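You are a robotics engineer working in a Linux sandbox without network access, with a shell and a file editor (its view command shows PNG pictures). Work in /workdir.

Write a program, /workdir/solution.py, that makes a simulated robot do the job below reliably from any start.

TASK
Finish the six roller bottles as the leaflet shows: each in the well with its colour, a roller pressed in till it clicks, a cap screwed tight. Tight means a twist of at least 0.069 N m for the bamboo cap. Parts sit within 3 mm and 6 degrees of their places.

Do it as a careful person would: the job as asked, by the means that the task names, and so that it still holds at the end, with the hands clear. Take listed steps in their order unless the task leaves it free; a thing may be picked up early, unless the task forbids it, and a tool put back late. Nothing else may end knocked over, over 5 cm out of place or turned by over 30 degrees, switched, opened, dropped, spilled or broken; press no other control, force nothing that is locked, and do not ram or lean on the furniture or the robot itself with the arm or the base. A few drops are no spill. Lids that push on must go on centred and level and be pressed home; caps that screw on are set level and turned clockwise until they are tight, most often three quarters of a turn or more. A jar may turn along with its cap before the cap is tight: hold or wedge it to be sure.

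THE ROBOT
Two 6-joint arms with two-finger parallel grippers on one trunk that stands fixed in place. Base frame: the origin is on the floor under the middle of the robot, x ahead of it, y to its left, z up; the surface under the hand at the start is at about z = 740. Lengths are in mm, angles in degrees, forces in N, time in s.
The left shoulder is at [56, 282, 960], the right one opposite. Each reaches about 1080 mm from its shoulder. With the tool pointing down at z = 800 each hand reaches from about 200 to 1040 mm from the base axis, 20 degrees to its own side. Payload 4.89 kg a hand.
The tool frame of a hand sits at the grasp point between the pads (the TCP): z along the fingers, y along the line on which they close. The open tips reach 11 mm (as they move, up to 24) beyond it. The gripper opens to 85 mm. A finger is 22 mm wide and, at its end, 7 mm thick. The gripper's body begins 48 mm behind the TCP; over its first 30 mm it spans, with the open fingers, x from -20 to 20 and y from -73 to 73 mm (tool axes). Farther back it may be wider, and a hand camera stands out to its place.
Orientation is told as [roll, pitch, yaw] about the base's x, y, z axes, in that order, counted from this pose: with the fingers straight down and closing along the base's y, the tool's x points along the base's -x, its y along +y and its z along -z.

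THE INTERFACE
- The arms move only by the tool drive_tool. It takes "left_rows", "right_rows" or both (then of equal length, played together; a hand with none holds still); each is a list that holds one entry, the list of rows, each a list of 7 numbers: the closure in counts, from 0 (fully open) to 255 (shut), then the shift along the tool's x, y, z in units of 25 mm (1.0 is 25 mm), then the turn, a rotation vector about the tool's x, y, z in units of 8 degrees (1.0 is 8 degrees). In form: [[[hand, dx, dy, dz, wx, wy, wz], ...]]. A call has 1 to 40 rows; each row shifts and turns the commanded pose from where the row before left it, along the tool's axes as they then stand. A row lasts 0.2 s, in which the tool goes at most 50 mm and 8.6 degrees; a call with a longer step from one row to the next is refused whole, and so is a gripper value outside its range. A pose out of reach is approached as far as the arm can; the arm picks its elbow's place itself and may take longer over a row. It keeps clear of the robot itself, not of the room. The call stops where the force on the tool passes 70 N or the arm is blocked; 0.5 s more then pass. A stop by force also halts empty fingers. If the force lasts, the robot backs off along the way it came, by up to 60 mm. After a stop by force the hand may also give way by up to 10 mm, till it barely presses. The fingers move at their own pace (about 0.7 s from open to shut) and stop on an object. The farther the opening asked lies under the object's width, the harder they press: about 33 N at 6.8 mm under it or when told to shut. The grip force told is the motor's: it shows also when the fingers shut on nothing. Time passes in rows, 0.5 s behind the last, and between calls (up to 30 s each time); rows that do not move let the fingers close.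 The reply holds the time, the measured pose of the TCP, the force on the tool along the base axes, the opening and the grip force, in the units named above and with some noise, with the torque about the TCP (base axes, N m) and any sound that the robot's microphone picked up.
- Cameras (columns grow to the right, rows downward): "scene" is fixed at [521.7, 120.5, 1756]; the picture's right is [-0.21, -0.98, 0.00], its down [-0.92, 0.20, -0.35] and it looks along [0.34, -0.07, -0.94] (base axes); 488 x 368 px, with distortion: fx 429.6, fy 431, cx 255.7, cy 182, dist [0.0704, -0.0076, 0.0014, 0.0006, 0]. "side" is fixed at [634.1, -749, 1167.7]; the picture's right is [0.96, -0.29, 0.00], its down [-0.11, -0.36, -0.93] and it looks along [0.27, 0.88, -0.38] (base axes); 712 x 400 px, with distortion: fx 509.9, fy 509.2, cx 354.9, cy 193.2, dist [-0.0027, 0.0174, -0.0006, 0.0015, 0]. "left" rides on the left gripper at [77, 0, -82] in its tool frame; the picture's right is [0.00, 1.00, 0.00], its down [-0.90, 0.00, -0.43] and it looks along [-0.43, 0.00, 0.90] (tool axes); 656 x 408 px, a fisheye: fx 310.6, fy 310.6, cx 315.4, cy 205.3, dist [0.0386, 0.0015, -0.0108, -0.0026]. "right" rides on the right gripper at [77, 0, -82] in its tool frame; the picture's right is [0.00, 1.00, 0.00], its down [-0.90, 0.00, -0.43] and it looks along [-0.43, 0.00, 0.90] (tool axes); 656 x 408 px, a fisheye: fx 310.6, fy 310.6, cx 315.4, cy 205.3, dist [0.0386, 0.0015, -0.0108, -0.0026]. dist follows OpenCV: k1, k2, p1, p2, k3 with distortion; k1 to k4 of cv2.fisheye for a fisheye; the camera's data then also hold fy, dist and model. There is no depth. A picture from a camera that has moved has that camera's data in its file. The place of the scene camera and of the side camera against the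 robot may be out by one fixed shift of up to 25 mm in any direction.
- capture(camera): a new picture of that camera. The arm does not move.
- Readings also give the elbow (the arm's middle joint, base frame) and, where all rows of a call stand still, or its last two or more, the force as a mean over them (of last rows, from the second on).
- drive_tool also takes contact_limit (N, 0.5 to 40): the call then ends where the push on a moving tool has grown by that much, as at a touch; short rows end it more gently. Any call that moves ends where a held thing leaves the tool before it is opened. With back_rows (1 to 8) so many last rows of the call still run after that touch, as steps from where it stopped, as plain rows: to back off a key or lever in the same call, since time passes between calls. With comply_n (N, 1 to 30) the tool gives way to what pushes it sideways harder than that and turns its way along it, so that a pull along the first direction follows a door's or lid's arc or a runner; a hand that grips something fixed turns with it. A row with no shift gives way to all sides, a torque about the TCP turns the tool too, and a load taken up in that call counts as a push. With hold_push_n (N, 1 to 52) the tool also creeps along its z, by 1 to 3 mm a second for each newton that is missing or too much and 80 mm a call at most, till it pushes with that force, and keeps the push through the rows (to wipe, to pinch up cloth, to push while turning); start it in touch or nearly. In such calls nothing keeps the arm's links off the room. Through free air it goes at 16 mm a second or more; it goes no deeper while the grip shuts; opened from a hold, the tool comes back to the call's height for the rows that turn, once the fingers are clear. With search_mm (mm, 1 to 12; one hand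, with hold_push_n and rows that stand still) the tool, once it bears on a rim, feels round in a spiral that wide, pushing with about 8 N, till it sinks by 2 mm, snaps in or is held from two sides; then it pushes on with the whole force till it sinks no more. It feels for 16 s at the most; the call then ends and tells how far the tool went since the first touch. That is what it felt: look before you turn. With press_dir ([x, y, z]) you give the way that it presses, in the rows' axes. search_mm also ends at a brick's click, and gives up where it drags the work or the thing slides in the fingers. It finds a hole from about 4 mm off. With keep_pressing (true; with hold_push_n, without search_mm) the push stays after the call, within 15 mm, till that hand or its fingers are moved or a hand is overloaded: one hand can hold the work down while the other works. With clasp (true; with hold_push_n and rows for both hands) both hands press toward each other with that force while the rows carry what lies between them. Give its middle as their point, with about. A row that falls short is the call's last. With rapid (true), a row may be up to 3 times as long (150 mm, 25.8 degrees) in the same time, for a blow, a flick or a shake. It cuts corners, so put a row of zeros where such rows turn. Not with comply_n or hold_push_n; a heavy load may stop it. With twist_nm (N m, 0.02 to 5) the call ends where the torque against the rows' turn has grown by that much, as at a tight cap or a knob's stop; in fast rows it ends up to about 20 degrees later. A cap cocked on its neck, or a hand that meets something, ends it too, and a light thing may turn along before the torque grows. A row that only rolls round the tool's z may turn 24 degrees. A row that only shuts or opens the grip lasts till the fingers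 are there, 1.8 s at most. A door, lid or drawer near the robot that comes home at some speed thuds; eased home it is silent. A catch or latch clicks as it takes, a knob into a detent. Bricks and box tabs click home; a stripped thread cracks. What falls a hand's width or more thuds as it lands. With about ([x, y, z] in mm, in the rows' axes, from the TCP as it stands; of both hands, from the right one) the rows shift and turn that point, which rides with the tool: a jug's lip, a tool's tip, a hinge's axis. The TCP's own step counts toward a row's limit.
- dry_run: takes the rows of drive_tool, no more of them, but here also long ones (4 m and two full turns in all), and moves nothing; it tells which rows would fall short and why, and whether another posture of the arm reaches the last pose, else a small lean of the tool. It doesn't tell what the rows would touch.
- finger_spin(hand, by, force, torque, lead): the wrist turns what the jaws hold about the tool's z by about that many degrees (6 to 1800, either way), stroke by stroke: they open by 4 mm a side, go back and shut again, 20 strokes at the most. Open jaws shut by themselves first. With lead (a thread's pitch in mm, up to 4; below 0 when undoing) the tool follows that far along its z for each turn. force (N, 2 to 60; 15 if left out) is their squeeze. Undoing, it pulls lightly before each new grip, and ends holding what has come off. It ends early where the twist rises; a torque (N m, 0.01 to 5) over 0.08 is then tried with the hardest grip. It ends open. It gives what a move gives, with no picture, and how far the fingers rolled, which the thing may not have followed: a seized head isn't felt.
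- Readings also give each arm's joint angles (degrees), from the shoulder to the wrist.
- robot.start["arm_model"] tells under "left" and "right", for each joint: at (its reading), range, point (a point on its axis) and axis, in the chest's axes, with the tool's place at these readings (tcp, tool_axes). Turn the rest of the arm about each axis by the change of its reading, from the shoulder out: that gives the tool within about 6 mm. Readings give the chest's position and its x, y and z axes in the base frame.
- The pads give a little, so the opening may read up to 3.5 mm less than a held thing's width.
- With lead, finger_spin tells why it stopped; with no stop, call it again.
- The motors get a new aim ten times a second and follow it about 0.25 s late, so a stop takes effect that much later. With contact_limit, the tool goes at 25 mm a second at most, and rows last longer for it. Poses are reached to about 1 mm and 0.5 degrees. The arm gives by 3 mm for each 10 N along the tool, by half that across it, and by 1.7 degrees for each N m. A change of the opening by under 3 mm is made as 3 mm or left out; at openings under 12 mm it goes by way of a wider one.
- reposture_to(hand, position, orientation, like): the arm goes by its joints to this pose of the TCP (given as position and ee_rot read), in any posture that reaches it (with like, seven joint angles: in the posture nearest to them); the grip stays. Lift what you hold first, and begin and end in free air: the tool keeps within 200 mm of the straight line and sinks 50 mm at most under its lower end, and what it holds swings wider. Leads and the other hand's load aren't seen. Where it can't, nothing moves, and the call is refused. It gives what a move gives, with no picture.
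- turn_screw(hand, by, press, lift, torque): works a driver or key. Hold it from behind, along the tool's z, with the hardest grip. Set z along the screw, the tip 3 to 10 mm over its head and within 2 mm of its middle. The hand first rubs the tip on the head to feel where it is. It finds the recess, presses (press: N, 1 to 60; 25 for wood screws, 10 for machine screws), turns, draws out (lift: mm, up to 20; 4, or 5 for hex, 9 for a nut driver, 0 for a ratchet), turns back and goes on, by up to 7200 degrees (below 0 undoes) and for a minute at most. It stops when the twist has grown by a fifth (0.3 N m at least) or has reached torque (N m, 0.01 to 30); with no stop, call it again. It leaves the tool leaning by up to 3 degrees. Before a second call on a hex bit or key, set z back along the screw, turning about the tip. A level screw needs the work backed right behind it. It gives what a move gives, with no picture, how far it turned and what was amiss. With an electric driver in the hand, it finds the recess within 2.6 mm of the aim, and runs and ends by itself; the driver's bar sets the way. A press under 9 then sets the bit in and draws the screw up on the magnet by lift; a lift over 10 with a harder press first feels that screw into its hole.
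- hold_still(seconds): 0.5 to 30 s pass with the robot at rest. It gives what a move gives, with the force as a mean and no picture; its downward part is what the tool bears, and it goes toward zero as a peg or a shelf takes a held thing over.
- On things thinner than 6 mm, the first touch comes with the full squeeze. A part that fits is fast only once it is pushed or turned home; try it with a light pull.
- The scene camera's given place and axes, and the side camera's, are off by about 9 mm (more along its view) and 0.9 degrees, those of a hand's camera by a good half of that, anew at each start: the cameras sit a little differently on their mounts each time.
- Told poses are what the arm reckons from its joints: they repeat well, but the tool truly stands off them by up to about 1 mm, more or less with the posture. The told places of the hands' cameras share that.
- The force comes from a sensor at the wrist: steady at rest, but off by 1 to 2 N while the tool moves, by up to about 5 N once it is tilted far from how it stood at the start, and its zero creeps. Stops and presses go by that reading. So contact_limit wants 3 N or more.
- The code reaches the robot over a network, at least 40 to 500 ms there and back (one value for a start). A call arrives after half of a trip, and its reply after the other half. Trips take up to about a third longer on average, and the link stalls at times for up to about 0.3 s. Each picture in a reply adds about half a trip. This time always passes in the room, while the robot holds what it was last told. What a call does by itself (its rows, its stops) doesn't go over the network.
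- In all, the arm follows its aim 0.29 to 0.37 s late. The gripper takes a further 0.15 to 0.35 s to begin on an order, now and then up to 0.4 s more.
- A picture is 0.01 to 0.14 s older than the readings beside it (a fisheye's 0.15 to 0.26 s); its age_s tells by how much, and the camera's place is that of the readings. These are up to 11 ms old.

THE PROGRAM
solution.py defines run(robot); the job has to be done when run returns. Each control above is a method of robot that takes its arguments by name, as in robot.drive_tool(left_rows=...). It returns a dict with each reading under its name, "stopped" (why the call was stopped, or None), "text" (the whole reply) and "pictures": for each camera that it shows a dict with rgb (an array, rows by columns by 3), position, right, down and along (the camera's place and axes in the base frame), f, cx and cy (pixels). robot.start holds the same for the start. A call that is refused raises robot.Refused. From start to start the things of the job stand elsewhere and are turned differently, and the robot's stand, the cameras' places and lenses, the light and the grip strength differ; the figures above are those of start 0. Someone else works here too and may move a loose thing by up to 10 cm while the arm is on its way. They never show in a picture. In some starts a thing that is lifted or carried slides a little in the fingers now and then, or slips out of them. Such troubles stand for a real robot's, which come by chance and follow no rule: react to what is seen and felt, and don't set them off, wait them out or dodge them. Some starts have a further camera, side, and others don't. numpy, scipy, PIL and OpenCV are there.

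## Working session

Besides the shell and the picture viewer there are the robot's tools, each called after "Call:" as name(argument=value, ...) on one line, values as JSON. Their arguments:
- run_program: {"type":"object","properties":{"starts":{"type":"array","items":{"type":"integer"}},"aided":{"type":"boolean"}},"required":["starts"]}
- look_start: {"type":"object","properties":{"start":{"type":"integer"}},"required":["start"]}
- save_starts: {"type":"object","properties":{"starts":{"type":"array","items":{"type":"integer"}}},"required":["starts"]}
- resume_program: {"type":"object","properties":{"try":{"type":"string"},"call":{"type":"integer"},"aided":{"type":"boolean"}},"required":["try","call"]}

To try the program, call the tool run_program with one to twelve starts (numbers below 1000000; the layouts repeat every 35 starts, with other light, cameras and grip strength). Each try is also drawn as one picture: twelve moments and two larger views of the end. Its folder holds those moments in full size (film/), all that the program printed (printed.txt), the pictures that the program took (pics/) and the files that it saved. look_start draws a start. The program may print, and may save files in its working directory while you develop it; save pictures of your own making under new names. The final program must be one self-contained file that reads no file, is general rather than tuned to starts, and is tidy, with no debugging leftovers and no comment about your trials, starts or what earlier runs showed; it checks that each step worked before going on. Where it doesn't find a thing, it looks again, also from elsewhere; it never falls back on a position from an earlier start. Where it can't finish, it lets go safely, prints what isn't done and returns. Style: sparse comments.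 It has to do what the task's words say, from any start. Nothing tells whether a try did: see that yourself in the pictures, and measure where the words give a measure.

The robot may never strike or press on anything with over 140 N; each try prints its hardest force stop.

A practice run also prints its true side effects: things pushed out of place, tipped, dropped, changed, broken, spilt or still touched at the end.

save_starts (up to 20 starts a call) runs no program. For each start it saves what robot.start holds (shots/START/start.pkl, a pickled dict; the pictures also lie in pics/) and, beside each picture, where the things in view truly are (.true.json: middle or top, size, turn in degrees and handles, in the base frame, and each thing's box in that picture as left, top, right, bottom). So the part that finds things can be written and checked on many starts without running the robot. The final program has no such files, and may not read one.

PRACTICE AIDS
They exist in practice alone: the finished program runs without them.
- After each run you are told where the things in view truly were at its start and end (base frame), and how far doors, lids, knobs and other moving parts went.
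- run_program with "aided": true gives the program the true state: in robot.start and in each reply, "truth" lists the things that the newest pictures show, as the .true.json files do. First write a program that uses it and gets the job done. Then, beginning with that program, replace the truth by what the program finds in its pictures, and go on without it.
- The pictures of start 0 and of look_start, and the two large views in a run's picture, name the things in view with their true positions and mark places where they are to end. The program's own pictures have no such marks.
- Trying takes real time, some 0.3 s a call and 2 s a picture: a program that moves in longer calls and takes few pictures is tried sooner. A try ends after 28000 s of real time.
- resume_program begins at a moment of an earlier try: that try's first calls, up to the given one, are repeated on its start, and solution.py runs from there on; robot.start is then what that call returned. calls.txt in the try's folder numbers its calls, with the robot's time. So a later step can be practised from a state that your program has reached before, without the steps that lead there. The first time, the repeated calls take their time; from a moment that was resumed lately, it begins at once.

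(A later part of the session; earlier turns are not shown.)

```bash
cd /workdir && sed -n 1,560p solution.py
```

```text
"""Finishes six roller bottles: bottles into their wells, rollers pressed in, caps screwed tight.

Lengths are in mm, angles in degrees and forces in N, in the base frame unless said otherwise.
"""
from collections import namedtuple
from contextlib import contextmanager, suppress
from dataclasses import dataclass
from functools import cache, lru_cache
from itertools import product

import cv2
import numpy as np
from scipy import ndimage
from scipy.optimize import least_squares, linear_sum_assignment
from scipy.spatial.transform import Rotation

TABLE = 740.0
UP = np.array([0.0, 0.0, 1.0])
TOOL_DOWN = np.diag([-1.0, 1.0, -1.0])
CAMERA_AT = np.array([77.0, 0.0, -82.0])
CAMERA_AXES = np.array([[0, 1, 0], [-0.9026, 0, -0.4305], [-0.4305, 0, 0.9026]]).T
OPEN = 85.5
RNG = np.random.default_rng(0)


class Setback(Exception):
    """A step did not work and has to be planned anew."""


# ---------------------------------------------------------------- geometry

def norm(v):
    return np.linalg.norm(v, axis=-1)


def unit(v):
    return v / (norm(v)[..., None] + 1e-12)


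def dot(a, b):
    return np.sum(a * b, axis=-1)


def heading(deg):
    a = np.radians(deg)
    return np.stack([np.cos(a), np.sin(a), 0 * a], -1)


def azimuth(v):
    return np.degrees(np.arctan2(v[..., 1], v[..., 0]))


def wrap(deg):
    return (deg + 180) % 360 - 180


def angle(a, b):
    return np.degrees(np.arccos(np.clip(dot(unit(a), unit(b)), -1, 1)))


def turn(rotvec):
    return Rotation.from_rotvec(np.array(rotvec, float), degrees=True).as_matrix()


def turn_between(R0, R1):
    return Rotation.from_matrix(np.swapaxes(R0, -1, -2) @ R1).as_rotvec(degrees=True)


def align(a, b):
    return turn(unit(np.cross(a, b)) * angle(a, b)[..., None])


def tool_axes(roll, pitch, yaw):
    angles = np.stack(np.broadcast_arrays(roll, pitch, yaw), -1)
    return Rotation.from_euler("xyz", angles, degrees=True).as_matrix() @ TOOL_DOWN


def at_height(p, z):
    return np.array([p[0], p[1], z], float)


def grid(*axes):
    return np.stack(np.meshgrid(*axes, indexing="ij"), -1).reshape(-1, len(axes)).astype(float)


def tip(width):
    """How far the finger tips reach beyond the TCP at this opening."""
    return np.sqrt(57.5 ** 2 - (width / 2 - 5.5) ** 2) - 33


class Frame:
    """A place and a turn about the vertical."""

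    def __init__(self, origin, yaw):
        self.origin, self.yaw = np.array(origin, float), float(yaw)
        self.axes = turn(UP * yaw)

    def world(self, local):
        return self.origin + np.asarray(local, float) @ self.axes.T

    def local(self, world):
        return (world - self.origin) @ self.axes


class Linkage:
    """Closed-form kinematics of one arm in its elbow-up posture."""

    UPPER, FORE, OFFSET, WRIST, TOOL = 425.0, 392.0, 134.0, 100.0, 242.0
    FOLDED = 300.0
    CROSSING = 280.0  # farther over the middle, the wrist would meet the other hand at rest

    def __init__(self, side):
        self.side = side
        self.base = np.array([60.0, 420.0 * side, 960.0])
        self.wall = np.inf

    def solve(self, p, R):
        """The arm's room to spare, the wrist's pitch, sway and roll, and the places of its joints."""
        z = R[..., 2]
        centre = p - self.TOOL * z - self.base
        lean = np.arcsin(np.clip(self.OFFSET / norm(centre[..., :2]), 0, 1))
        out = heading(azimuth(centre) + self.side * np.degrees(lean))
        across = np.cross(UP, out)
        link = unit(np.cross(z, across))
        wrist = centre - self.WRIST * link
        angles = np.degrees(np.stack([
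            np.arctan2(link[..., 2], dot(link, out)),
            np.arcsin(np.clip(dot(z, across), -1, 1)),
            np.arctan2(dot(R[..., 1], link), -dot(R[..., 0], link))], -1))
        joints = self.base + np.stack([centre, wrist, wrist + across * self.side * self.OFFSET], -2)
        stretch, outward = np.hypot(dot(wrist, out), wrist[..., 2]), self.side * joints[..., 1]
        spares = self.UPPER + self.FORE - stretch, self.wall - outward.max(-1), self.CROSSING + outward.min(-1)
        return np.min(spares, 0), angles, joints

    def reaches(self, p, R, margin=4.0):
        spare, angles, joints = self.solve(p, R)
        unfolded = norm(joints[..., 2, :] - self.base) > self.FOLDED
        return (spare > margin) & unfolded & np.all(np.abs(angles) < [72, 60, 167], -1)

    def axes(self, p, angles):
        """The tool's axes at p for a given pitch, sway and roll of the wrist."""
        pitch, sway, roll = np.radians(angles)
        rel = p - self.base
        aside = self.TOOL * np.sin(sway) - self.side * self.OFFSET
        out = heading(azimuth(rel) - np.degrees(np.arcsin(np.clip(aside / norm(rel[:2]), -1, 1))))
        link = out * np.cos(pitch) + UP * np.sin(pitch)
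        z = (out * np.sin(pitch) - UP * np.cos(pitch)) * np.cos(sway) + np.cross(UP, out) * np.sin(sway)
        x = -link * np.cos(roll) - np.cross(z, link) * np.sin(roll)
        return np.stack([x, np.cross(z, x), z], -1)


# ---------------------------------------------------------------- arms

class Arm:
    """One arm with its gripper and camera."""

    def __init__(self, robot, name, readings):
        self.robot, self.name, self.readings = robot, name, readings
        self.side = 1 if name == "left" else -1
        self.links = Linkage(self.side)
        self.mount = np.zeros(6)
        self.rest = np.array([480.0, 450 * self.side, 1050]), TOOL_DOWN
        self.opening = OPEN
        self.aim = self.pose()
        self.held = self.load = self.last_seen = self.lost = None
        self.sounds = ""

    def read(self, what):
        return self.readings[f"{self.name}_{what}"]

    def pose(self):
        return np.array(self.read("position"), float), tool_axes(*self.read("ee_rot"))

    def width(self):
        return self.read("grip_width")

    def row(self, shift=(0, 0, 0), spin=(0, 0, 0)):
        closure = round(float(np.clip(255 * (1 - self.opening / OPEN), 0, 255)))
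        return [closure] + [float(v) / 25 for v in shift] + [float(v) / 8 for v in spin]

    def drive(self, rows, **options):
        for first in range(0, len(rows), 40):
            try:
                reply = self.robot.drive_tool(**{f"{self.name}_rows": [rows[first:first + 40]]}, **options)
            except self.robot.Refused as refusal:
                raise Setback(f"a move was refused: {refusal}")
            self.readings.update(reply)
            self.sounds += str(reply.get("heard") or "")
            self.aim = self.pose()
            if reply["stopped"]:
                break
        return reply

    def path(self, start, stops, step=50.0, swing=18.0):
        """Poses along straight lines through the stops, the wrist kept within its range."""
        poses = [start]
        for p1, R1 in stops:
            p0, R0 = poses[-1]
            a0, a1 = self.links.solve(p0, R0)[1], self.links.solve(p1, R1)[1]
            spin = turn_between(R0, R1)
            direct = norm(spin) < 15 and abs(a1[2] - a0[2]) < 120
            sweep = norm(spin) if direct else max(norm(spin), norm(a1 - a0))
            count = int(max(1, np.ceil(np.hypot(norm(p1 - p0) / step, sweep / swing))))
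            for t in np.arange(1, count + 1) / count:
                p = p0 + t * (p1 - p0)
                poses.append((p, R0 @ turn(t * spin) if direct else self.links.axes(p, a0 + t * (a1 - a0))))
        return poses

    def follow(self, stops, step=50.0, swing=18.0, settle=2, **options):
        poses = self.path(self.aim, stops, step, swing)
        steps = [(R0.T @ (p1 - p0), turn_between(R0, R1)) for (p0, R0), (p1, R1) in zip(poses, poses[1:])]
        if any(norm(shift) > 49 or norm(spin) > 8.5 for shift, spin in steps):
            options["rapid"] = True
        reply = self.drive([self.row(*s) for s in steps] + [self.row()] * settle, **options)
        (p, R), (want_p, want_R) = self.pose(), poses[-1]
        off = turn_between(want_R, R)
        if not reply["stopped"] and norm(p - want_p) < 1.5 and norm(off) < 1:
            self.aim = want_p + 0.4 * (p - want_p), want_R @ turn(0.4 * off)
        return reply

    def go(self, *stops, **options):
        """Moves through free air and checks that the last stop is reached."""
        p, R = stops[-1]
        for _ in range(2):
            reply = self.follow(stops, **options)
            if reply["stopped"]:
                self.check_grip()
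                raise Setback(f"the {self.name} arm was stopped: {reply['stopped']}")
            if norm(self.pose()[0] - p) < 2 and norm(turn_between(self.pose()[1], R)) < 1.5:
                return
            if norm(self.read("force")) > 15:
                raise Setback(f"the {self.name} arm met something")
            stops = stops[-1:]
        raise Setback(f"the {self.name} arm fell short")

    def lower(self, p):
        """Moves slowly to p until a touch holds the tool twice; tells how much of the way is left."""
        way, R, left = unit(p - self.aim[0]), self.aim[1], np.inf
        for _ in range(5):
            reply = self.follow([(p, R)], step=2.5, settle=0, contact_limit=4)
            before, left = left, float((p - self.pose()[0]) @ way)
            if not reply["stopped"] or left < 0.7 or before - left < 0.7:
                break
        return left

    def push(self, force, **options):
        down = [float(v) for v in -self.aim[1][2]]
        self.drive([self.row()] * 8, hold_push_n=force, press_dir=down, **options)
        self.unload()

    def unload(self):
        """Takes back the give of the arm under a downward push."""
        self.drive([self.row(self.aim[1][2] * 0.4 * max(self.read("force")[2] - 3, 0))])

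    def twist(self, degrees):
        """Turns the hand clockwise and tells the torque that has built up against it."""
        before = self.read("wrist_torque")[2]
        self.drive([self.row(spin=degrees / 9 * UP)] * 9)
        return self.read("wrist_torque")[2] - before

    def release(self):
        self.held = None
        self.grip(min(self.width() + 10, OPEN))

    def check_grip(self):
        if self.held is not None:
            kind = self.held.kind
            if not -3.5 < self.width() - 2 * (kind.half if abs(self.held.axis[1]) > 0.7 else kind.radius) < 1.5:
                self.lost = self.last_seen
                self.held = None
                raise Setback(f"the {kind.name} is not in the fingers")

    def points(self):
        """The hand with its load, in the tool frame."""
        loaded = self.held is not None or self.load is not None
        points = hand_points(round(self.width() if loaded else self.opening))[0]
        return np.concatenate([points, self.load if self.held is None else self.held.skin(7, 8)]) if loaded else points

    def grip(self, opening):
        self.opening, aim = opening, self.aim
        self.drive([self.row()])
        if norm(self.aim[0] - aim[0]) < 1.5:
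            self.aim = aim
        return self.width()

    def picture(self):
        return View(self.robot.capture(camera=self.name)["pictures"][self.name], self)


# ---------------------------------------------------------------- pictures

def finger_sections(width):
    """Cross-sections of a finger from its tip back: z, inner y, outer y and half its x."""
    end, inner = tip(width), width / 2
    return np.array([(end, inner, inner + 7.5, 11), (end - 5, inner, inner + 7.5, 11),
                     (end - 6, inner, inner + 13, 11), (end - 30, inner, inner + 15, 11),
                     (end - 38, inner, inner + 25, 18), (end - 46, inner + 4, inner + 30, 18),
                     (-70, 8, 63 + width / 8.5, 20)])


def corners(section):
    z, inner, outer, half = section
    return grid([-half, half], [inner, outer], [z])


class View:
    """A picture of a hand camera, split into brightness and colour."""

    def __init__(self, picture, arm):
        self.arm, self.tool, self.width = arm, arm.pose(), arm.width()
        self.focal = np.array([picture["f"], picture["fy"]], np.float32)
        self.middle = np.array([picture["cx"], picture["cy"]], np.float32)
        self.lens = [float(k) for k in picture["dist"]][::-1] + [1.0]
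        self.rgb = cv2.GaussianBlur(picture["rgb"].astype(np.float32), (0, 0), 0.7)
        self.place()
        self.light = np.log(self.rgb.max(-1) + 10)
        balanced = self.rgb / self.white()
        red, green, blue = np.moveaxis(balanced / (balanced.mean(-1, keepdims=True) + 12), -1, 0)
        self.tint = np.dstack([red - (green + blue) / 2, 0.866 * (green - blue)])

    def aim(self):
        (p, R), mount = self.tool, self.arm.mount
        self.eye, self.axes = p + R @ (CAMERA_AT + mount[:3]), R @ CAMERA_AXES @ turn(mount[3:])

    def place(self):
        """Sets the camera's pose and marks the pixels that the fingers leave clear."""
        self.aim()
        p, R = self.tool
        rows, columns = np.indices(self.rgb.shape[:2])
        clear = (np.hypot(columns - self.middle[0], rows - self.middle[1]) < 1.06 * self.focal[0]).astype(np.uint8)
        sections = finger_sections(self.width)
        for side, pair in product((1, -1), zip(sections, sections[1:])):
            outline = self.project(p + np.vstack([corners(s) for s in pair]) * [1, side, 1] @ R.T)
            cv2.fillConvexPoly(clear, cv2.convexHull(outline.round().astype(np.int32)), 0)
        self.clear = cv2.erode(clear, np.ones((7, 7), np.uint8), borderValue=0).astype(np.float32)

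    def white(self):
        """The colour that the bare table has in this picture."""
        pixels = self.rgb[::4, ::4][self.clear[::4, ::4] > 0] + 1
        pixels = pixels[pixels.max(-1) <= max(250, np.percentile(pixels.max(-1), 30))]
        pixels = pixels[pixels.min(-1) >= np.percentile(pixels.min(-1), 70)]
        return np.median(pixels / pixels.mean(-1, keepdims=True), 0)

    def project(self, points):
        seen = (np.asarray(points) - self.eye).astype(np.float32) @ self.axes.astype(np.float32)
        aside = np.hypot(seen[..., 0], seen[..., 1]) + 1e-6
        theta = np.minimum(np.arctan2(aside, seen[..., 2]), 1.35)
        return seen[..., :2] * (theta * np.polyval(self.lens, theta ** 2) / aside)[..., None] * self.focal + self.middle

    def sees(self, points):
        return sample(self.clear, self.project(points))


def sample(image, pixels):
    flat = np.asarray(pixels, np.float32).reshape(-1, 2)
    padded = np.concatenate([flat, np.zeros((1024 - len(flat) % 1024, 2), np.float32)]).reshape(-1, 1024, 2)
    values = cv2.remap(image, padded, None, cv2.INTER_LINEAR, borderMode=cv2.BORDER_REPLICATE)
    return values.reshape(-1, *image.shape[2:])[:len(flat)].reshape(np.shape(pixels)[:-1] + image.shape[2:])


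def blur(image, sigma):
    return cv2.GaussianBlur(image, (0, 0), sigma)


def climb(score, starts, spread, rounds=14, tries=40):
    """Improves each start by a narrowing random search; gives the ends and their scores, best first."""
    best = np.array(starts, float).reshape(-1, len(spread))
    rows = np.arange(len(best))
    for scale in np.geomspace(1, 0.04, rounds):
        trials = best[:, None] + RNG.normal(size=(len(best), tries, len(spread))) * spread * scale
        trials[:, 0] = best
        scores = score(trials.reshape(-1, len(spread))).reshape(len(best), tries)
        best, value = trials[rows, scores.argmax(1)], scores.max(1)
    order = np.argsort(-value)
    return best[order], value[order]


def placed(poses, points):
    """Where points, given with their true heights, lie for each pose (x, y, yaw)."""
    along = heading(poses[:, 2])[:, None]
    flat = points[:, :1] * along + points[:, 1:2] * np.cross(UP, along)
    return flat + (poses[:, :3] * [1, 1, 0])[:, None] + points * UP


# ---------------------------------------------------------------- the block

BLOCK_HALF = (124, 29)
BLOCK_TOP, WELL_BOTTOM = TABLE + 24, TABLE + 6
WELLS = grid(np.arange(-100, 101, 40), [8], [BLOCK_TOP])
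DOTS = WELLS - [0, 24, 0]


def block_score(views, poses, order):
    """How much the dots stand out bright and coloured, and the wells dark, against the wood between them."""
    marks = np.concatenate([DOTS, WELLS])
    points = placed(poses, np.concatenate([marks, marks - [18, 0, 0], marks + [18, 0, 0]]))
    total = 0
    for view in views:
        pixels = view.project(points)
        seen = sample(np.dstack([blur(view.light, 2), view.clear]), pixels).reshape(-1, 3, 12, 2)
        step = (seen[:, :1, :, 0] - seen[:, 1:, :, 0]) * np.repeat([1, -1], 6)
        wood = seen[:, 1:, :, 0] - np.median(seen[:, 1:, :, 0], axis=(1, 2), keepdims=True)
        fits = np.tanh(step.min(1) / 0.4) / (1 + (np.abs(wood).max(1) / 0.4) ** 2)
        for well, kind in enumerate(order):
            fits[:, well] *= 0.5 + 1.5 * sample(blur(kind.likeness(view), 2), pixels[:, well])
        total = total + (fits * seen[..., 1].min(1)).mean(1)
    return total / len(views)


def find_block(views, order=(), around=(790, 50), reach=330):
    poses = grid(*[np.arange(c - reach, c + reach, 8) for c in around[:2]], np.arange(0, 360, 5))
    scores = np.concatenate([block_score(views, some, order) for some in np.array_split(poses, reach // 12)])
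    poses, scores = climb(lambda q: block_score(views, q, order), poses[np.argsort(-scores)[:40]], [5, 5, 3])
    if scores[0] < 0.25:
        raise Setback("the block was not found")
    return Frame(at_height(poses[0], 0), poses[0, 2])


def round_mark(view, centre, radius, span):
    """The middle of the level circle whose edge shows near a place, or None."""
    spokes = heading(np.arange(0, 360, 9.0))
    for span in (span, 2.5, 1.5):
        radii = np.arange(radius - span, radius + span, 0.1)
        profile = sample(view.rgb, view.project(centre + spokes[:, None] * radii[:, None]))
        slope = norm(ndimage.gaussian_filter1d(profile, 4, axis=1, order=1))
        edge = spokes[:, :2] * radii[slope.argmax(1), None]
        fit = least_squares(lambda q: norm(edge - q[:2]) - q[2], [0, 0, radius], loss="cauchy", f_scale=0.3)
        centre = centre + fit.x * [1, 1, 0]
    whole = view.sees(centre + spokes * radius).min() > 0.5
    return centre if whole and np.mean(np.abs(fit.fun) < 0.5) > 0.75 and abs(fit.x[2] - radius) < 0.8 else None


def sight_marks(view, block):
    marks = [(mark, 8) for mark in DOTS] + [(mark, 10.5) for mark in WELLS]
    seen = [(mark, round_mark(view, block.world(mark), radius, 5)) for mark, radius in marks]
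    return [(mark, centre) for mark, centre in seen if centre is not None]


def track_block(view, block, order):
    """The block's exact pose, or None if it does not show about where it was."""
    seen = np.array(sight_marks(view, block))
    if len(seen) < 3 or np.ptp(seen[:, 0, 0]) < 70:
        return None
    fit = least_squares(lambda q: (placed(q[None], seen[:, 0])[0] - seen[:, 1]).ravel(),
                        [*block.origin[:2], block.yaw], loss="cauchy", f_scale=0.4)
    block = Frame(at_height(fit.x, 0), fit.x[2])
    dots = view.project(block.world(DOTS))
    colours = sum(sample(kind.likeness(view), pixel) > 0.25 for kind, pixel in zip(order, dots))
    return block if colours >= 2 and np.sum(norm(fit.fun.reshape(-1, 3)) < 1) >= 3 else None


def calibrate(arm, views, block):
    """Fits the block's pose and the camera's seat on the hand to the dots and wells in several views."""
    def misses(q):
        arm.mount = q[3:]
        for view in views:
            view.aim()
        frame = Frame(at_height(q, 0), q[2])
        off = [view.project(frame.world(mark)) - pixel for view, mark, pixel in sightings]
        return np.concatenate(off + [q[3:] * [0.05, 0.05, 0.05, 1, 1, 1]])

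    for _ in range(3):
        sightings, seat = [], arm.mount
        for view in views:
            with suppress(Setback):
                frame = find_block([view], (), block.origin, 40)
                if norm(frame.world(DOTS) - block.world(DOTS)).max() < 36:
                    sightings += [(view, mark, view.project(centre)) for mark, centre in sight_marks(view, frame)]
        fit = least_squares(misses, [*block.origin[:2], block.yaw, *seat], loss="soft_l1", f_scale=0.5,
                            jac=lambda q: np.array([misses(q + d) - misses(q - d) for d in 0.05 * np.eye(9)]).T / 0.1)
        if norm(fit.x[3:6]) > 35 or norm(fit.x[6:]) > 3.5:
            break
        arm.mount, block = fit.x[3:], Frame(at_height(fit.x, 0), fit.x[2])
        for view in views:
            view.place()
        fitting = [view for (view, _, _), miss in zip(sightings, norm(fit.fun.reshape(-1, 2))) if miss < 1.5]
        if min(map(fitting.count, views)) >= 3 and norm((arm.mount - seat)[:3]) < 8:
            return block
    arm.mount = np.zeros(6)
    raise Setback("the block's marks were not seen well")


# ---------------------------------------------------------------- trays and leaflet

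PLATE = TABLE + 8


def polygon_edge(vertices, z, count=5):
    """Points along a counter-clockwise polygon, each with the direction that leads out of it."""
    first = np.array([at_height(v, z) for v in vertices])
    sides = np.roll(first, -1, 0) - first
    return np.array([(a + t * side, unit(np.cross(side, UP)))
                     for a, side in zip(first, sides) for t in np.linspace(0.1, 0.9, count)])


def rectangle_edge(x, y, z, half_x, half_y):
    return polygon_edge(np.array([(1, 1), (-1, 1), (-1, -1), (1, -1)]) * [half_x, half_y] + [x, y], z)


def hole_edges(centres, radius):
    return np.array([(c + radius * out, out) for c in centres for out in heading(np.arange(0, 360, 60.0))])


def edge_score(views, poses, edges, inset):
    """How clearly the edges run from dark to light, for each pose."""
    points = placed(poses, np.concatenate([edges[:, 0] + sign * inset * edges[:, 1] for sign in (-1, 1)]))
    total, seen = 0, 0.3 * len(edges)
    for view in views:
        layers = np.dstack([blur(view.light, inset / 3), view.clear])
        inner, outer = np.split(sample(layers, view.project(points)), 2, axis=1)
        clear = inner[..., 1] * outer[..., 1]
        total = total + dot(np.tanh((outer[..., 0] - inner[..., 0]) / 0.3), clear)
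        seen = seen + clear.sum(1)
    return total / seen


def slab(x, y, z, half_x, half_y, step=0.6):
    xs, ys = (np.linspace(-half, half, round(2 * half / step) + 1) for half in (half_x, half_y))
    return grid(x + xs, y + ys, [z])


class Fixture:
    """A tray or the leaflet: the edges by which it is known and the surface to keep clear of."""

    def __init__(self, name, edges, surface, ys):
        self.name, self.edges, self.surface, self.ys = name, edges, surface, ys

    def find(self, views, near=None):
        if near:
            poses = [[*near.origin[:2], near.yaw]] * 8
        else:
            poses = grid(np.arange(650, 1130, 8), np.arange(*self.ys, 8), np.arange(-32, 33, 4))
            scores = np.concatenate([edge_score(views, some, self.edges, 6) for some in np.array_split(poses, 20)])
            poses = poses[np.argsort(-scores)[:25]]
        poses, _ = climb(lambda q: edge_score(views, q, self.edges, 5), poses, [5, 5, 2], 8)
        poses, scores = climb(lambda q: edge_score(views, q, self.edges, 2), poses[:4], [2, 2, 1])
        if scores[0] < 0.15:
            raise Setback(f"the {self.name} was not found")
        return Frame(at_height(poses[0], 0), poses[0, 2])


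def tray(name, ys, bar_xs, bar_top, bar_half, hole, peg_xs=()):
    plate, bars = (0, 0, PLATE, 127.5, 120.5), [(x, 0, bar_top, *bar_half) for x in bar_xs]
    edges = [rectangle_edge(*plate), hole_edges(grid(bar_xs, [-65, 0, 65], [bar_top]), hole)]
    edges += [rectangle_edge(*bar) * [[1], [-1]] for bar in bars]
    square = slab(0, 0, 0, 7, 7)
    pegs = [peg + square[norm(square) < 6.5] for peg in grid(peg_xs, [-65, 0, 65], [PLATE + 6])]
    return Fixture(name, np.concatenate(edges), np.concatenate([slab(*box) for box in [plate] + bars] + pegs), ys)


def leaflet():
    prints = np.concatenate([rectangle_edge(51, -134, 0, 14, 61),
                             polygon_edge([(60, 56), (38, 60), (24, -56), (47, -60)], 0),
                             polygon_edge([(48, 183), (28, 186), (17, 84), (37, 82)], 0)])
    lean = turn([0, -60, 0]).T
    sheet = slab(165, 0, 1, 165, 211) @ lean + UP * TABLE
    return Fixture("leaflet", prints @ lean + [UP * TABLE, UP * 0], sheet, (-200, 420))


LEFT_TRAY = tray("left tray", (180, 620), (-45, 45), PLATE + 12, (18, 82), 10.5)
```

```bash
cd /workdir && sed -n 560,1060p solution.py
```

```text
LEFT_TRAY = tray("left tray", (180, 620), (-45, 45), PLATE + 12, (18, 82), 10.5)
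RIGHT_TRAY = tray("right tray", (-420, 40), (-95, -40), PLATE + 9, (12, 77), 5, peg_xs=(30, 90))
LEAFLET = leaflet()


# ---------------------------------------------------------------- loose parts

@cache
def skin_of(profile, rings=129, spokes=120):
    stations = np.linspace(profile[0][0], profile[-1][0], rings)[:, None, None]
    radii = np.interp(stations, *zip(*profile))
    return (radii * heading(np.arange(spokes) * 360 / spokes) + stations * UP).reshape(-1, 3)


@cache
def outline_table(profile):
    """For every 4 degrees between axis and line of sight: points of the outline and their normals."""
    skin, table = skin_of(profile), []
    for theta in range(0, 181, 4):
        axes = turn([0, theta, 0])
        seen = skin @ axes
        flat = 200 + 5 * seen[:, :2] / (1 - seen[:, 2:] / 170)
        image = np.zeros((400, 400), np.uint8)
        image[tuple(flat.round().astype(int).T[::-1])] = 1
        image = cv2.dilate(image, cv2.getStructuringElement(cv2.MORPH_ELLIPSE, (7, 7)))
        edge = max(cv2.findContours(image, cv2.RETR_EXTERNAL, cv2.CHAIN_APPROX_NONE)[0], key=len)[:, 0]
        picks = np.linspace(0, len(edge), 36, endpoint=False).astype(int)
        along = unit(edge[(picks + 5) % len(edge)] - edge[picks - 5].astype(float))
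        table.append([skin[norm(flat - edge[picks, None]).argmin(1)], along[:, ::-1] * [-1, 1] @ axes[:, :2].T])
    return np.array(table, np.float32)


@dataclass(eq=False)
class Kind:
    """A kind of part. Stations run along its axis, from its centre toward its top."""

    name: str
    profile: tuple  # station and radius, from foot to top
    grip: tuple  # the stations between which the pads can hold it
    bare: tuple  # the station that the pads must leave bare for mounting, and how far to the sides
    entry: tuple  # how far over its final height it meets its seat, may be let go, and is lowered at most
    hue: float = None
    strength: float = None
    hollow: int = 0  # 1 if the top is open, -1 if the foot is
    taper: float = 0.0

    def __post_init__(self):
        self.half, self.radius = -self.profile[0][0], max(radius for _, radius in self.profile)

    @lru_cache(8)
    def likeness(self, view):
        if self.hue is None:
            return 4 * np.log(view.rgb.min(-1) + 10)
        along, across = np.moveaxis(view.tint @ turn(UP * self.hue)[:2, :2].astype(np.float32) / self.strength, -1, 0)
        spread = 0.25 if 0 < self.hue < 60 else 0.5
        like = np.clip(1.5 * along - 0.4, 0, 1) * np.exp(-(across / spread / np.maximum(along, 0.6)) ** 2)
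        if self is CAP:  # in glare, bamboo fades to pale yellow
            yellow = np.minimum(view.rgb[..., 1] - view.rgb[..., 2], 290 * view.tint[..., 1])
            like = np.maximum(like, (view.rgb[..., 0] > 251) * np.clip(yellow / 15 - 0.8, 0, 1))
        return like

    @lru_cache(8)
    def slopes(self, view, sigma):
        """The slopes of likeness and of brightness, scaled so that each clear edge peaks near 1."""
        like, layers = self.likeness(view), []
        if self.hue is not None:
            like = cv2.dilate(like, np.ones((3, 3)))  # colour fades a pixel inside the outline
        for image, faint in ((like, 0.12), (view.light, 0.06)):
            down, right = np.gradient(blur(image, sigma) * (1 + sigma))
            peak = cv2.dilate(np.hypot(down, right), np.ones((2 * round(1.5 + sigma) + 1,) * 2)) + faint
            layers += [right / peak, down / peak]
        return np.dstack(layers).astype(np.float32)

    def drop(self, axis):
        """How far the lowest point lies under the centre."""
        rise = axis[..., 2:]
        stations, radii = np.array(self.profile + ((self.half, 0),)).T
        return np.max(radii * np.sqrt(1.000001 - rise ** 2) - stations * rise, -1)

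    def at_rest(self, poses, levels, leaning=False):
        """The nearest poses in which the part stands, lies or leans on one of the levels."""
        axis = unit(poses[:, 3:])
        if not leaning:
            lying = unit(unit(axis * [1, 1, 0]) - UP * self.taper)
            axis = np.where(np.abs(axis[:, 2:]) > 0.75, UP * np.sign(axis), lying)
        gaps = (poses[:, 2] - self.drop(axis))[:, None] - levels
        return np.hstack([poses[:, :3] - UP * np.take_along_axis(gaps, np.abs(gaps).argmin(1)[:, None], 1), axis])

    def outline(self, view, poses):
        axis, toward = unit(poses[:, 3:]), unit(view.eye - poses[:, :3])
        side = unit(np.cross(axis, toward))
        basis = np.stack([np.cross(side, axis), side, axis], 1).astype(np.float32)
        facing = dot(axis, toward)
        row = np.rint(np.degrees(np.arccos(facing)) / 4).astype(int)
        return outline_table(self.profile)[row] @ basis[:, None], basis, facing

    def score(self, views, poses, sigma=0.6):
        """How well each pose (centre and axis) matches the outlines in the views."""
        centre, axis = poses[:, None, :3], unit(poses[:, 3:])
        total = 0
        for view in views:
            outline, basis, facing = self.outline(view, poses)
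            pixels = view.project(centre + outline[:, 0])
            inward = unit(view.project(centre + outline[:, 0] - outline[:, 1]) - pixels)
            slopes, clear = sample(self.slopes(view, sigma), pixels), sample(view.clear, pixels)
            match = 0.75 * dot(slopes[..., :2], inward).clip(0) ** 2 + 0.25 * dot(slopes[..., 2:], inward) ** 2
            match = np.mean(match * clear + 0.1 * (1 - clear), 1)
            if self.hollow:
                across = self.profile[0 if self.hollow < 0 else -1][1] * np.array([-0.85, 0.85, -0.45, 0, 0.45])
                face = grid([0], across, [self.half]) * np.sign(facing)[:, None, None]
                light = sample(view.light, view.project(centre + face @ basis))
                dark = np.tanh((light[:, :2].mean(1) - light[:, 2:].min(1) - 0.2) / 0.2)
                shown = np.interp(facing * self.hollow, [-0.5, -0.28, 0.28, 0.5], [-1, 0, 0, 1])
                match = match * (1 + 0.2 * dark * shown)
            total = total + match
        return total / len(views) * (1 - 3 * self.taper * axis[:, 2] ** 2)


BOTTLES = [Kind(f"{colour} bottle", ((-32, 10), (22, 10), (22.1, 7.2), (32, 7.2)),
                grip=(-32, 22), bare=(-8, 45), entry=(18, 9, -3), hue=hue, strength=strength, hollow=1)
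           for colour, hue, strength in (("purple", -96, 0.48), ("blue", -140, 0.76), ("green", 126, 0.6),
                                         ("yellow", 49, 0.85), ("orange", 23, 0.96), ("pink", -24, 0.38))]
ROLLER = Kind("roller", ((-11, 4.3), (-10.3, 4.9), (-3.9, 4.9), (-3.8, 7.25), (7.6, 6.45), (8.6, 5.3)),
              grip=(-3.8, 7.6), bare=(-5.3, 3), entry=(7.5, 5, -1.5), taper=0.07)
CAP = Kind("cap", ((-15, 10.5), (14, 10.5), (15, 9.7)),
           grip=(-15, 14), bare=(-11, 4), entry=(24, 17.5, 13), hue=40, strength=0.4, hollow=-1)
LEVELS = (TABLE, PLATE, PLATE + 9, PLATE + 12, BLOCK_TOP)
SEAT_HEIGHTS = {ROLLER: TABLE + 74, CAP: TABLE + 75}


class Part:
    def __init__(self, kind, centre, axis, score=1.0, lead=1.0):
        self.kind, self.centre, self.axis = kind, np.array(centre, float), unit(np.array(axis, float))
        self.score, self.lead = score, lead

    def covers(self, point, margin):
        along = (point - self.centre) @ self.axis
        aside = norm(point - self.centre - along * self.axis)
        return abs(along) < self.kind.half + margin and aside < self.kind.radius + margin

    def skin(self, *fineness):
        return self.centre + skin_of(self.kind.profile, *fineness) @ align(UP, self.axis + 1e-6).T

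    def fill(self, view):
        """The share of the part that shows its colour; of a roller, that stands out white."""
        skin, like = self.skin(12, 8) - self.centre, self.kind.likeness(view)
        core = view.project(self.centre + 0.7 * skin)
        if self.kind is not ROLLER:
            unlabelled = np.abs(skin @ self.axis + 2) > 13 * (self.kind in BOTTLES)
            return np.mean(sample(like, core[unlabelled]) > 0.25)
        points, normals = self.kind.outline(view, self.pose())[0][0]
        around = sample(like, view.project(self.centre + points + 2 * normals))
        return np.mean(around < np.median(sample(like, core)) - 0.15) * np.mean(norm(sample(view.tint, core)) < 0.16)

    def pose(self):
        return np.hstack([self.centre, self.axis])[None]

    def match(self, views, sigma=0.6):
        return self.kind.score(views, self.pose(), sigma)[0]


def fit_part(kind, views, spot, height_at):
    """The best pose of a part that rests near a spot; its lead is that over the reversed pose."""
    def search(axes, reach, leaning):
        levels = np.append(np.intersect1d(height_at(spot + slab(0, 0, 0, reach, reach, 3)), LEVELS), spot[2])
        if kind in BOTTLES and BLOCK_TOP in levels:
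            levels = np.append(levels, WELL_BOTTOM)

        def score(poses, sigma=0.6):
            return kind.score(views, kind.at_rest(poses, levels, leaning), sigma)

        slides = RNG.uniform(-1, 1, (50, len(axes), 1)) * (kind.half - 6) * axes + RNG.normal(0, 3, (50, len(axes), 3))
        centres = (spot + slides) * [1, 1, 0] + UP * (RNG.choice(levels, (50, 1, 1)) + kind.drop(axes)[:, None])
        poses = np.concatenate([centres, np.broadcast_to(axes, centres.shape)], -1)
        scores = score(poses.reshape(-1, 6), 2).reshape(50, -1)
        poses = poses[scores.argmax(0), np.arange(len(axes))][np.argsort(-scores.max(0))[:10]]
        spread = np.repeat([1, 1 / kind.half], 3)
        poses, _ = climb(lambda q: score(q, 2), poses, 3 * spread, 6, 30)
        poses = kind.at_rest(np.concatenate([poses[:3], poses[:3] * [1, 1, 1, -1, -1, -1]]), levels, leaning)
        poses, scores = climb(score, poses, 1.4 * spread, 14, 30)
        poses = kind.at_rest(poses, levels, leaning)
        reverse = scores[poses[:, 3:] @ poses[0, 3:] < 0].max(initial=0)
        return Part(kind, poses[0, :3], poses[0, 3:], scores[0], scores[0] - reverse)

    level = heading(np.arange(0, 360, 360 / 23))
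    resting = search(np.vstack([level, UP, UP, -UP, -UP]), 6, False)
    leaning = search(unit(np.vstack([level + 0.5 * UP, resting.axis])), 1.5 * kind.half, True)
    skin = leaning.skin(16, 12)
    under = height_at(skin)
    propped = np.any((under > skin[:, 2].min() + 3) & (under > skin[:, 2] - 2.5))
    margin = (0.03 if propped else 0.08) * (1 if kind.hue else 2)
    return leaning if leaning.score > resting.score + margin and 0.13 < abs(leaning.axis[2]) < 0.97 else resting


def ring(radius):
    return np.hypot(*np.mgrid[-radius:radius + 1, -radius:radius + 1]) == radius


def likely_spots(kind, views, floor):
    """Places on a 2 mm grid of floor points where the views agree that such a part may lie."""
    total, seen = 0, 1e-3
    for view in views:
        pixels = view.project(floor + UP * kind.radius)
        like = blur(sample(kind.likeness(view), pixels), kind.radius / 4.5)
        if kind in BOTTLES:
            shoulder = blur(sample(kind.likeness(view), view.project(floor + UP * 50)), 2)
            like = like * (0.6 + 0.4 * shoulder)
        if kind is ROLLER:
            as_table = ndimage.median_filter(like + 2.4 * (floor[..., 2] > TABLE + 1), footprint=ring(13))
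            peak = like - ndimage.percentile_filter(like, 75, footprint=ring(5))
            white = (like > as_table - 1) & (norm(blur(sample(view.tint, pixels), 1)) < 0.13)
            like = np.tanh(3 * peak).clip(0) * white
        weight = cv2.erode(sample(view.clear, pixels), np.ones((7, 7))) * (300 / norm(floor - view.eye)) ** 3
        total, seen = total + weight * like, seen + weight
    heat = total / seen
    peaks = (heat == ndimage.maximum_filter(heat, 7)) & (heat > 0.3) & np.isin(floor[..., 2], LEVELS)
    return floor[peaks][np.argsort(-heat[peaks])]


def dot_colours(views, block):
    """The kind of bottle that belongs in each well."""
    tints = np.median([sample(view.tint, view.project(block.world(DOTS))) for view in views], 0)
    _, choice = linear_sum_assignment(wrap(azimuth(tints)[:, None] - [kind.hue for kind in BOTTLES]) ** 2)
    return [BOTTLES[index] for index in choice]


# ---------------------------------------------------------------- what is known of the table

MAP_CORNER, MAP_SHAPE = np.array([330, -750]), np.array([950, 1650])
MARGINS = (1, 3, 8, 20)


def cells(points):
    index = np.clip(np.rint(points[..., :2] - MAP_CORNER).astype(int), 0, MAP_SHAPE - 1)
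    return index[..., 0], index[..., 1]


def pile(heights, points):
    np.maximum.at(heights, cells(points), points[:, 2].astype(np.float32))


class Scene:
    """The heights of the fixed things, the block with what is seated in it, and the loose parts."""

    def __init__(self):
        self.ground = np.full(MAP_SHAPE, TABLE, np.float32)
        self.fixtures, self.block, self.parts = {}, None, []
        self.seated = [[] for _ in WELLS]

    def set_fixtures(self, frames):
        self.fixtures.update(frames)
        left, right = self.fixtures[LEFT_TRAY].origin, self.fixtures[RIGHT_TRAY].origin
        (front, first), (back, _), (_, last) = cells(right - [390, 280, 0]), cells(right + 340), cells(left + 340)
        # Far from the trays the table is not searched and counts as taken.
        self.ground[:] = TABLE + 110
        self.ground[:back - 290] = TABLE + 35
        self.ground[:back, first:last] = TABLE
        self.ground[:front] = TABLE - 1
        for fixture, frame in self.fixtures.items():
            pile(self.ground, frame.world(fixture.surface))

    def seat(self, well, kind):
        return Part(kind, at_height(self.block.world(WELLS[well]), SEAT_HEIGHTS.get(kind, TABLE + 38)), UP)

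    def loose(self, kind):
        return [part for part in self.parts if part.kind is kind]

    def forget(self, part):
        self.parts = [other for other in self.parts if other is not part]

    def lacks(self, kind):
        return sum(kind in kinds for kinds in self.seated) < (1 if kind in BOTTLES else len(WELLS))

    def add_seated(self, well, kind):
        self.seated[well].append(kind)
        self.parts = [part for part in self.parts if self.lacks(part.kind)]

    def mounted(self, without=()):
        return [self.seat(well, kind) for well, kinds in enumerate(self.seated) if well not in without
                for kind in kinds]

    def floor(self, with_block=True):
        heights = self.ground.copy()
        if self.block and with_block:
            pile(heights, self.block.world(slab(0, 0, BLOCK_TOP, *BLOCK_HALF)))
        return heights

    def relief(self, *without):
        """The heights of all but the named parts, wells or block, widened by each of the margins."""
        heights = self.floor(self.block not in without)
        for part in self.parts + self.mounted(without):
            if part not in without:
                pile(heights, part.skin())
        layers = [heights]
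        for step in np.diff((0,) + MARGINS):
            shape = cv2.MORPH_ELLIPSE if step < 8 else cv2.MORPH_RECT
            layers.append(cv2.dilate(layers[-1], cv2.getStructuringElement(shape, (2 * int(step) + 1,) * 2)))
        return cv2.merge(layers[1:])

    def refresh(self, views, centre, reach, expected=None):
        """Brings the list of loose parts around a place up to date with the views."""
        heights, hiding = self.floor(), self.floor()
        for part in self.mounted():
            pile(hiding, part.centre + slab(0, 0, part.kind.half + 4, 15, 15))

        def showing(point):
            around = point + grid([-12, 12], [-12, 12], [0])
            good = [v for v in views if v.sees(around).min() > 0.5 and in_sight(hiding, point, v.eye)]
            return sorted(good, key=lambda v: norm((v.eye - point) * [2, 2, 1]))[:3]

        def real(part):
            seen = showing(part.centre)
            return (bool(seen) and part.match(seen, 2) > (0.2 if part.kind is CAP else 0.13)
                    and max(map(part.fill, seen[:2])) > (0.55 if part.kind in BOTTLES else 0.7))

        def gone(part):
            return np.all(np.abs(part.centre - centre)[:2] < reach) and showing(part.centre) and not real(part)

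        self.parts = [part for part in self.parts if not gone(part)]
        xs, ys = (np.arange(c - r, c + r, 2.0) for c, r in zip(centre, np.broadcast_to(reach, 2) + 20))
        floor = grid(xs, ys, [0]).reshape(len(xs), len(ys), 3)
        floor[..., 2] = ndimage.grey_opening(heights[cells(floor)], 8)
        for kind in filter(self.lacks, [*BOTTLES, CAP, ROLLER]):
            spots = list(likely_spots(kind, views, floor)[:3 if kind in BOTTLES else 16])
            for spot in spots + [floor[len(xs) // 2, len(ys) // 2]] * (kind is expected):
                # Smaller parts give way to larger ones: a bottle's label can pass for a roller.
                smaller = [other for other in self.parts if other.kind.half < kind.half]
                known = [other for other in self.parts + self.mounted() if other not in smaller]
                middle = spot + UP * kind.radius
                if not showing(middle) or any(other.covers(middle, 2) for other in known):
                    continue
                part = fit_part(kind, showing(middle), spot, lambda points: heights[cells(points)])
                if real(part) and not any(other.covers(part.centre, 3) for other in known):
                    inside = [other for other in smaller if part.covers(other.centre, 1)]
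                    self.parts = [other for other in self.parts if other not in inside] + [part]
            if kind in BOTTLES:
                for double in sorted(self.loose(kind), key=lambda part: -part.score)[1:]:
                    self.parts.remove(double)


def in_sight(heights, point, eyes):
    line = point + np.linspace(0.08, 1, 24)[:, None] * (eyes[..., None, :] - point)
    return np.all(line[..., 2] > heights[cells(line)], -1)


# ---------------------------------------------------------------- planning

WRIST_UNDERSIDE = slab(0, 0, -55, 52, 52, 17)


def box_points(xs, ys, zs):
    return grid(*[np.linspace(low, high, int((high - low) / 13) + 2) for low, high in (xs, ys, zs)])


@cache
def hand_points(width):
    """Points on the hand in its tool frame, and how each moves as the fingers part."""
    sections = finger_sections(width)[::-1]
    finger = []
    for z in np.append(sections[:, 0], np.arange(-62, sections[-3, 0] - 3, 9)):
        inner, outer, half = (np.interp(z, sections[:, 0], column) for column in sections.T[1:])
        finger.append(grid(np.linspace(-half, half, 5), np.linspace(inner, outer, int((outer - inner) / 14) + 2), [z]))
    fingers = np.concatenate(finger + [points * [1, -1, 1] for points in finger])
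    palm = [box_points((-20, 20), (-20, 20), (-43, -42)), box_points((-22, 22), (-72, 72), (-98, -86))]
    camera = [box_points((36, 103), (-20, 20), (-120, -81)), box_points((-60, -30), (-20, 20), (-124, -81))]
    shaft = [42 * heading(np.arange(0, 360, 20.0)) - UP * z for z in (95, 115, 140, 170)]
    body = np.concatenate(palm + camera + shaft)
    return np.concatenate([fingers, body]), np.concatenate([np.sign(fingers) * [0, 1, 0], 0 * body])


def gaps(relief, arm, p, R, points):
    """How far hand and wrist stay above each layer of the relief, for each pose."""
    wrist = (arm.links.solve(p, R)[2][:, :, None] + WRIST_UNDERSIDE).reshape(len(p), -1, 3)
    world = np.concatenate([p[:, None] + points @ np.swapaxes(R, 1, 2), wrist], 1)
    return (world[..., 2:].astype(np.float32) - relief[cells(world)]).min(1)


def comfort(arm, p, R):
    """A merit that falls as the arm nears the end of its reach or of its wrist's range."""
    spare, angles, _ = arm.links.solve(p, R)
    reached = arm.links.reaches(p, R) & arm.links.reaches(p + 40 * UP, R)
    return np.where(reached, np.interp(spare, [4, 25], [-0.5, 0]) - norm(angles / [70, 60, 220]) ** 4 / 2, -100)


def viewpoint(relief, arm, target, direction, distance, roll=None):
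    """A pose from which the hand's camera sees the target from about that direction."""
    count = 3000
    toward = unit(unit(direction) + RNG.normal(size=(count, 3)) * RNG.uniform(0, 0.8, (count, 1)) ** 2)
    bearing = unit(RNG.uniform([-0.2, -0.25, 1], [0.2, -0.08, 1], (count, 3))) @ CAMERA_AXES.T
    R = turn(toward * RNG.uniform(-180, 180, (count, 1))) @ align(bearing, -toward)
    stretch = RNG.uniform(0, 0.8, count) ** 2
    eyes = target + distance * (1 + stretch[:, None]) * toward
    p = eyes - R @ CAMERA_AT
    angles, now = arm.links.solve(p, R)[1], arm.links.solve(*arm.aim)[1]
    cost = angle(toward, direction) / 5 + 6 * stretch + norm(angles[:, :2]) / 50
    cost += np.abs(angles[:, 2] - now[2]) / 100 if roll is None else np.abs(angles[:, 2] - roll) / 20
    cost += 100 * ~(arm.links.reaches(p, R, 12) & (R[:, 2, 2] < -0.55))
    best = np.argsort(cost)[:400]
    points = np.vstack([arm.points(), grid([0], [-15, 15], [tip(OPEN)])])  # nothing may stand between the fingers
    cost = cost[best] + 100 * (gaps(relief, arm, p[best], R[best], points)[:, 3] < 25)
    cost += 5 * ~in_sight(relief[..., 0], target, eyes[best])
    if cost.min() > 100:
        raise Setback("there is no place to look from")
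    return p[best[cost.argmin()]], R[best[cost.argmin()]]


def route(relief, arm, p, R):
    """Stops that lead to a pose within the arm's reach and over everything on the table."""
    start, best = arm.aim, (-np.inf, None)
    for rise, back in ((None, 0), (0, 0), (40, 0), (30, 20), (90, 0), (70, 20),
                       (50, 70), (130, 50), (70, 150), (180, 150), (180, 280)):
        stops = [(p, R)]
        if rise is not None:
            top = max(start[0][2], p[2]) + rise
            stops = [(at_height(q - back * unit(q - arm.links.base), top), Q) for q, Q in (start, (p, R))] + stops
        ps, Rs = map(np.array, zip(*arm.path(start, stops, 20, 8)))
        if arm.links.solve(ps, Rs)[0][1:].min() > 2:
            room = gaps(relief, arm, ps, Rs, arm.points())[:, 3]
            spare = room.min() - min(18, room[0] - 1, room[-1] - 1)
            if spare >= 0:
                return stops
            best = max(best, (spare, stops), key=lambda option: option[0])
    if best[0] < -12:
        raise Setback("there is no free way")
    return best[1]


Grasp = namedtuple("Grasp", "merit arm p R opening bite direct")


def plan_grasp(relief, arm, part, by_ends, shunned=()):
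    """The best way to take a part by its sides or its ends; a direct grasp can also mount it."""
    kind = part.kind
    width = 2 * (kind.half if by_ends else kind.radius)
    points, parting = hand_points(width)
    stations = np.linspace(*kind.grip, 28)[:, None]
    base, upright = azimuth(part.axis) + 90 * by_ends, abs(part.axis[2]) > 0.95

    def inside(spots):
        return np.minimum(11 - np.abs(spots[..., 0]), tip(width) - spots[..., 2])

    def lay_out(q):
        yaw, roll, pitch, station, aside, depth, gap = q.T
        skew, roll = (yaw + 90) % 180 - 90, (roll - roll.clip(-10, 10)).clip(-25, 25) * (not (by_ends or upright))
        R = turn(roll[:, None] * part.axis) @ tool_axes(0, pitch.clip(-58, 58), base + yaw - skew.clip(-10, 10))
        axis, gap = part.axis @ R, gap.clip(1.5, 6)
        across = np.abs(axis[:, 1]).clip(0, 1)
        along = np.sqrt(1 - across ** 2)
        opening = 2 * (kind.half * across + kind.radius * along + gap)
        centre = (np.stack([aside, 0 * yaw, tip(width) - depth], 1) - station[:, None] * axis) * [1, 0, 1]
        p = part.centre - (R @ centre[..., None])[..., 0]
        room = gaps(relief, arm, p, R, points + parting * (opening - width)[:, None, None] / 2)
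        lift = (1.3 - room[:, :1]).clip(0)
        p, centre, room = p + lift * UP, centre - lift * R[:, 2], room + lift
        tips = grid([-11, 11], [-0.5, 0.5], [1]) * np.stack([1 + 0 * yaw, opening, tip(opening)], 1)[:, None]
        tips = (tips - centre[:, None]) @ np.swapaxes(R, 1, 2)
        beside = np.hypot(dot(tips, unit(R[:, None, :, 1] * [1, 1, 0])), tips[..., 2].clip(0)).min(1)
        play = gap - np.maximum(np.abs(centre[:, 1]), opening / 2 - beside)

        depths = inside(centre[:, None] + stations * axis[:, None] * (not by_ends))
        bite, span = depths.max(1), (depths / 2).clip(0, 1).mean(1) * np.ptp(kind.grip)
        slant = np.degrees(np.arctan2(axis[:, 0], -axis[:, 2]))
        foot = centre[:, None] + kind.bare[0] * axis[:, None]
        foot = foot + np.linspace(-1, 1, 21)[:, None] * kind.bare[1] * np.cross(axis, [0, 1, 0])[:, None]
        faults = (np.abs(slant) - 51) / 8, 10 * across - 1, 2.5 - bite, 3 - span / 2, inside(foot).max(1)
        lack = np.clip(faults, 0, None).sum(0)
        direct = lack == 0
        merit = (np.interp(bite, [-30, -3, -2, 1.5, 4, 9], [-30, -6, -2, 2, 3, 3.3])
                 + np.interp(span, [0, 9, 22], [0, 0.6, 1]) * (not by_ends)
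                 + direct * np.interp(slant, [-51, -45, 0, 45, 51], [1.3, 1.5, 1.8, 1.8, 1.6])
                 + np.interp(play, [-10, 1.5, 3, 6], [-23, 0, 1, 1.4])
                 + np.interp(room[:, 1], [-3, 0], [0, 1.2]) + np.interp(room[:, 2], [-30, -10, 0], [0, 0.4, 0.7])
                 - np.interp(along if by_ends else across, [0, 0.25, 1], [0, 0.75, 12])
                 - np.abs(pitch) / 150 - np.abs(roll) / 15 + comfort(arm, p, R)
                 - 20 * (centre[:, 2] - kind.half * np.abs(axis[:, 2]) < -22) - 20 * (opening > OPEN)
                 - 2 * ((np.abs(slant) > 140) & (not by_ends)))
        for failed in shunned:
            merit -= 2 * (norm(turn_between(failed, R)) < 25)
        return lack, merit, p, R, opening, bite, direct

    def search(pull):
        def score(q):
            lack, merit, *_ = lay_out(q)
            return merit - pull * lack

        count = 700
        flips, skews = RNG.integers(0, 2, count), RNG.uniform(-1, 1, count)
        yaws = 180 * flips + (90 * skews if upright else 45 * skews ** 3)
        starts = np.column_stack([yaws, 30 * RNG.uniform(-1, 1, count) ** 3,
                                  RNG.uniform([-58, kind.grip[0], -8, 2, 1], [58, kind.grip[1], 8, 12, 7], (count, 5))])
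        return climb(score, starts[np.argsort(-score(starts))[:6]], [12, 8, 12, 5, 5, 4, 2.5], 14, 16)[0][0]

    options = lay_out(np.array([search(pull) for pull in (0, 0 if by_ends else 2)]))[1:]
    merit, *rest = max(zip(*options), key=lambda option: option[0])
    return Grasp(merit, arm, *rest)


def plan_release(relief, arm, held, place, rise, yaws=None):
    """The tool pose that brings a held part's centre to a place, its axis rising by so many degrees."""
    pitches = np.arange(-56, 56.1, 0.25)
    rises = 90 - angle(tool_axes(0, pitches, 0) @ held.axis, UP)
```

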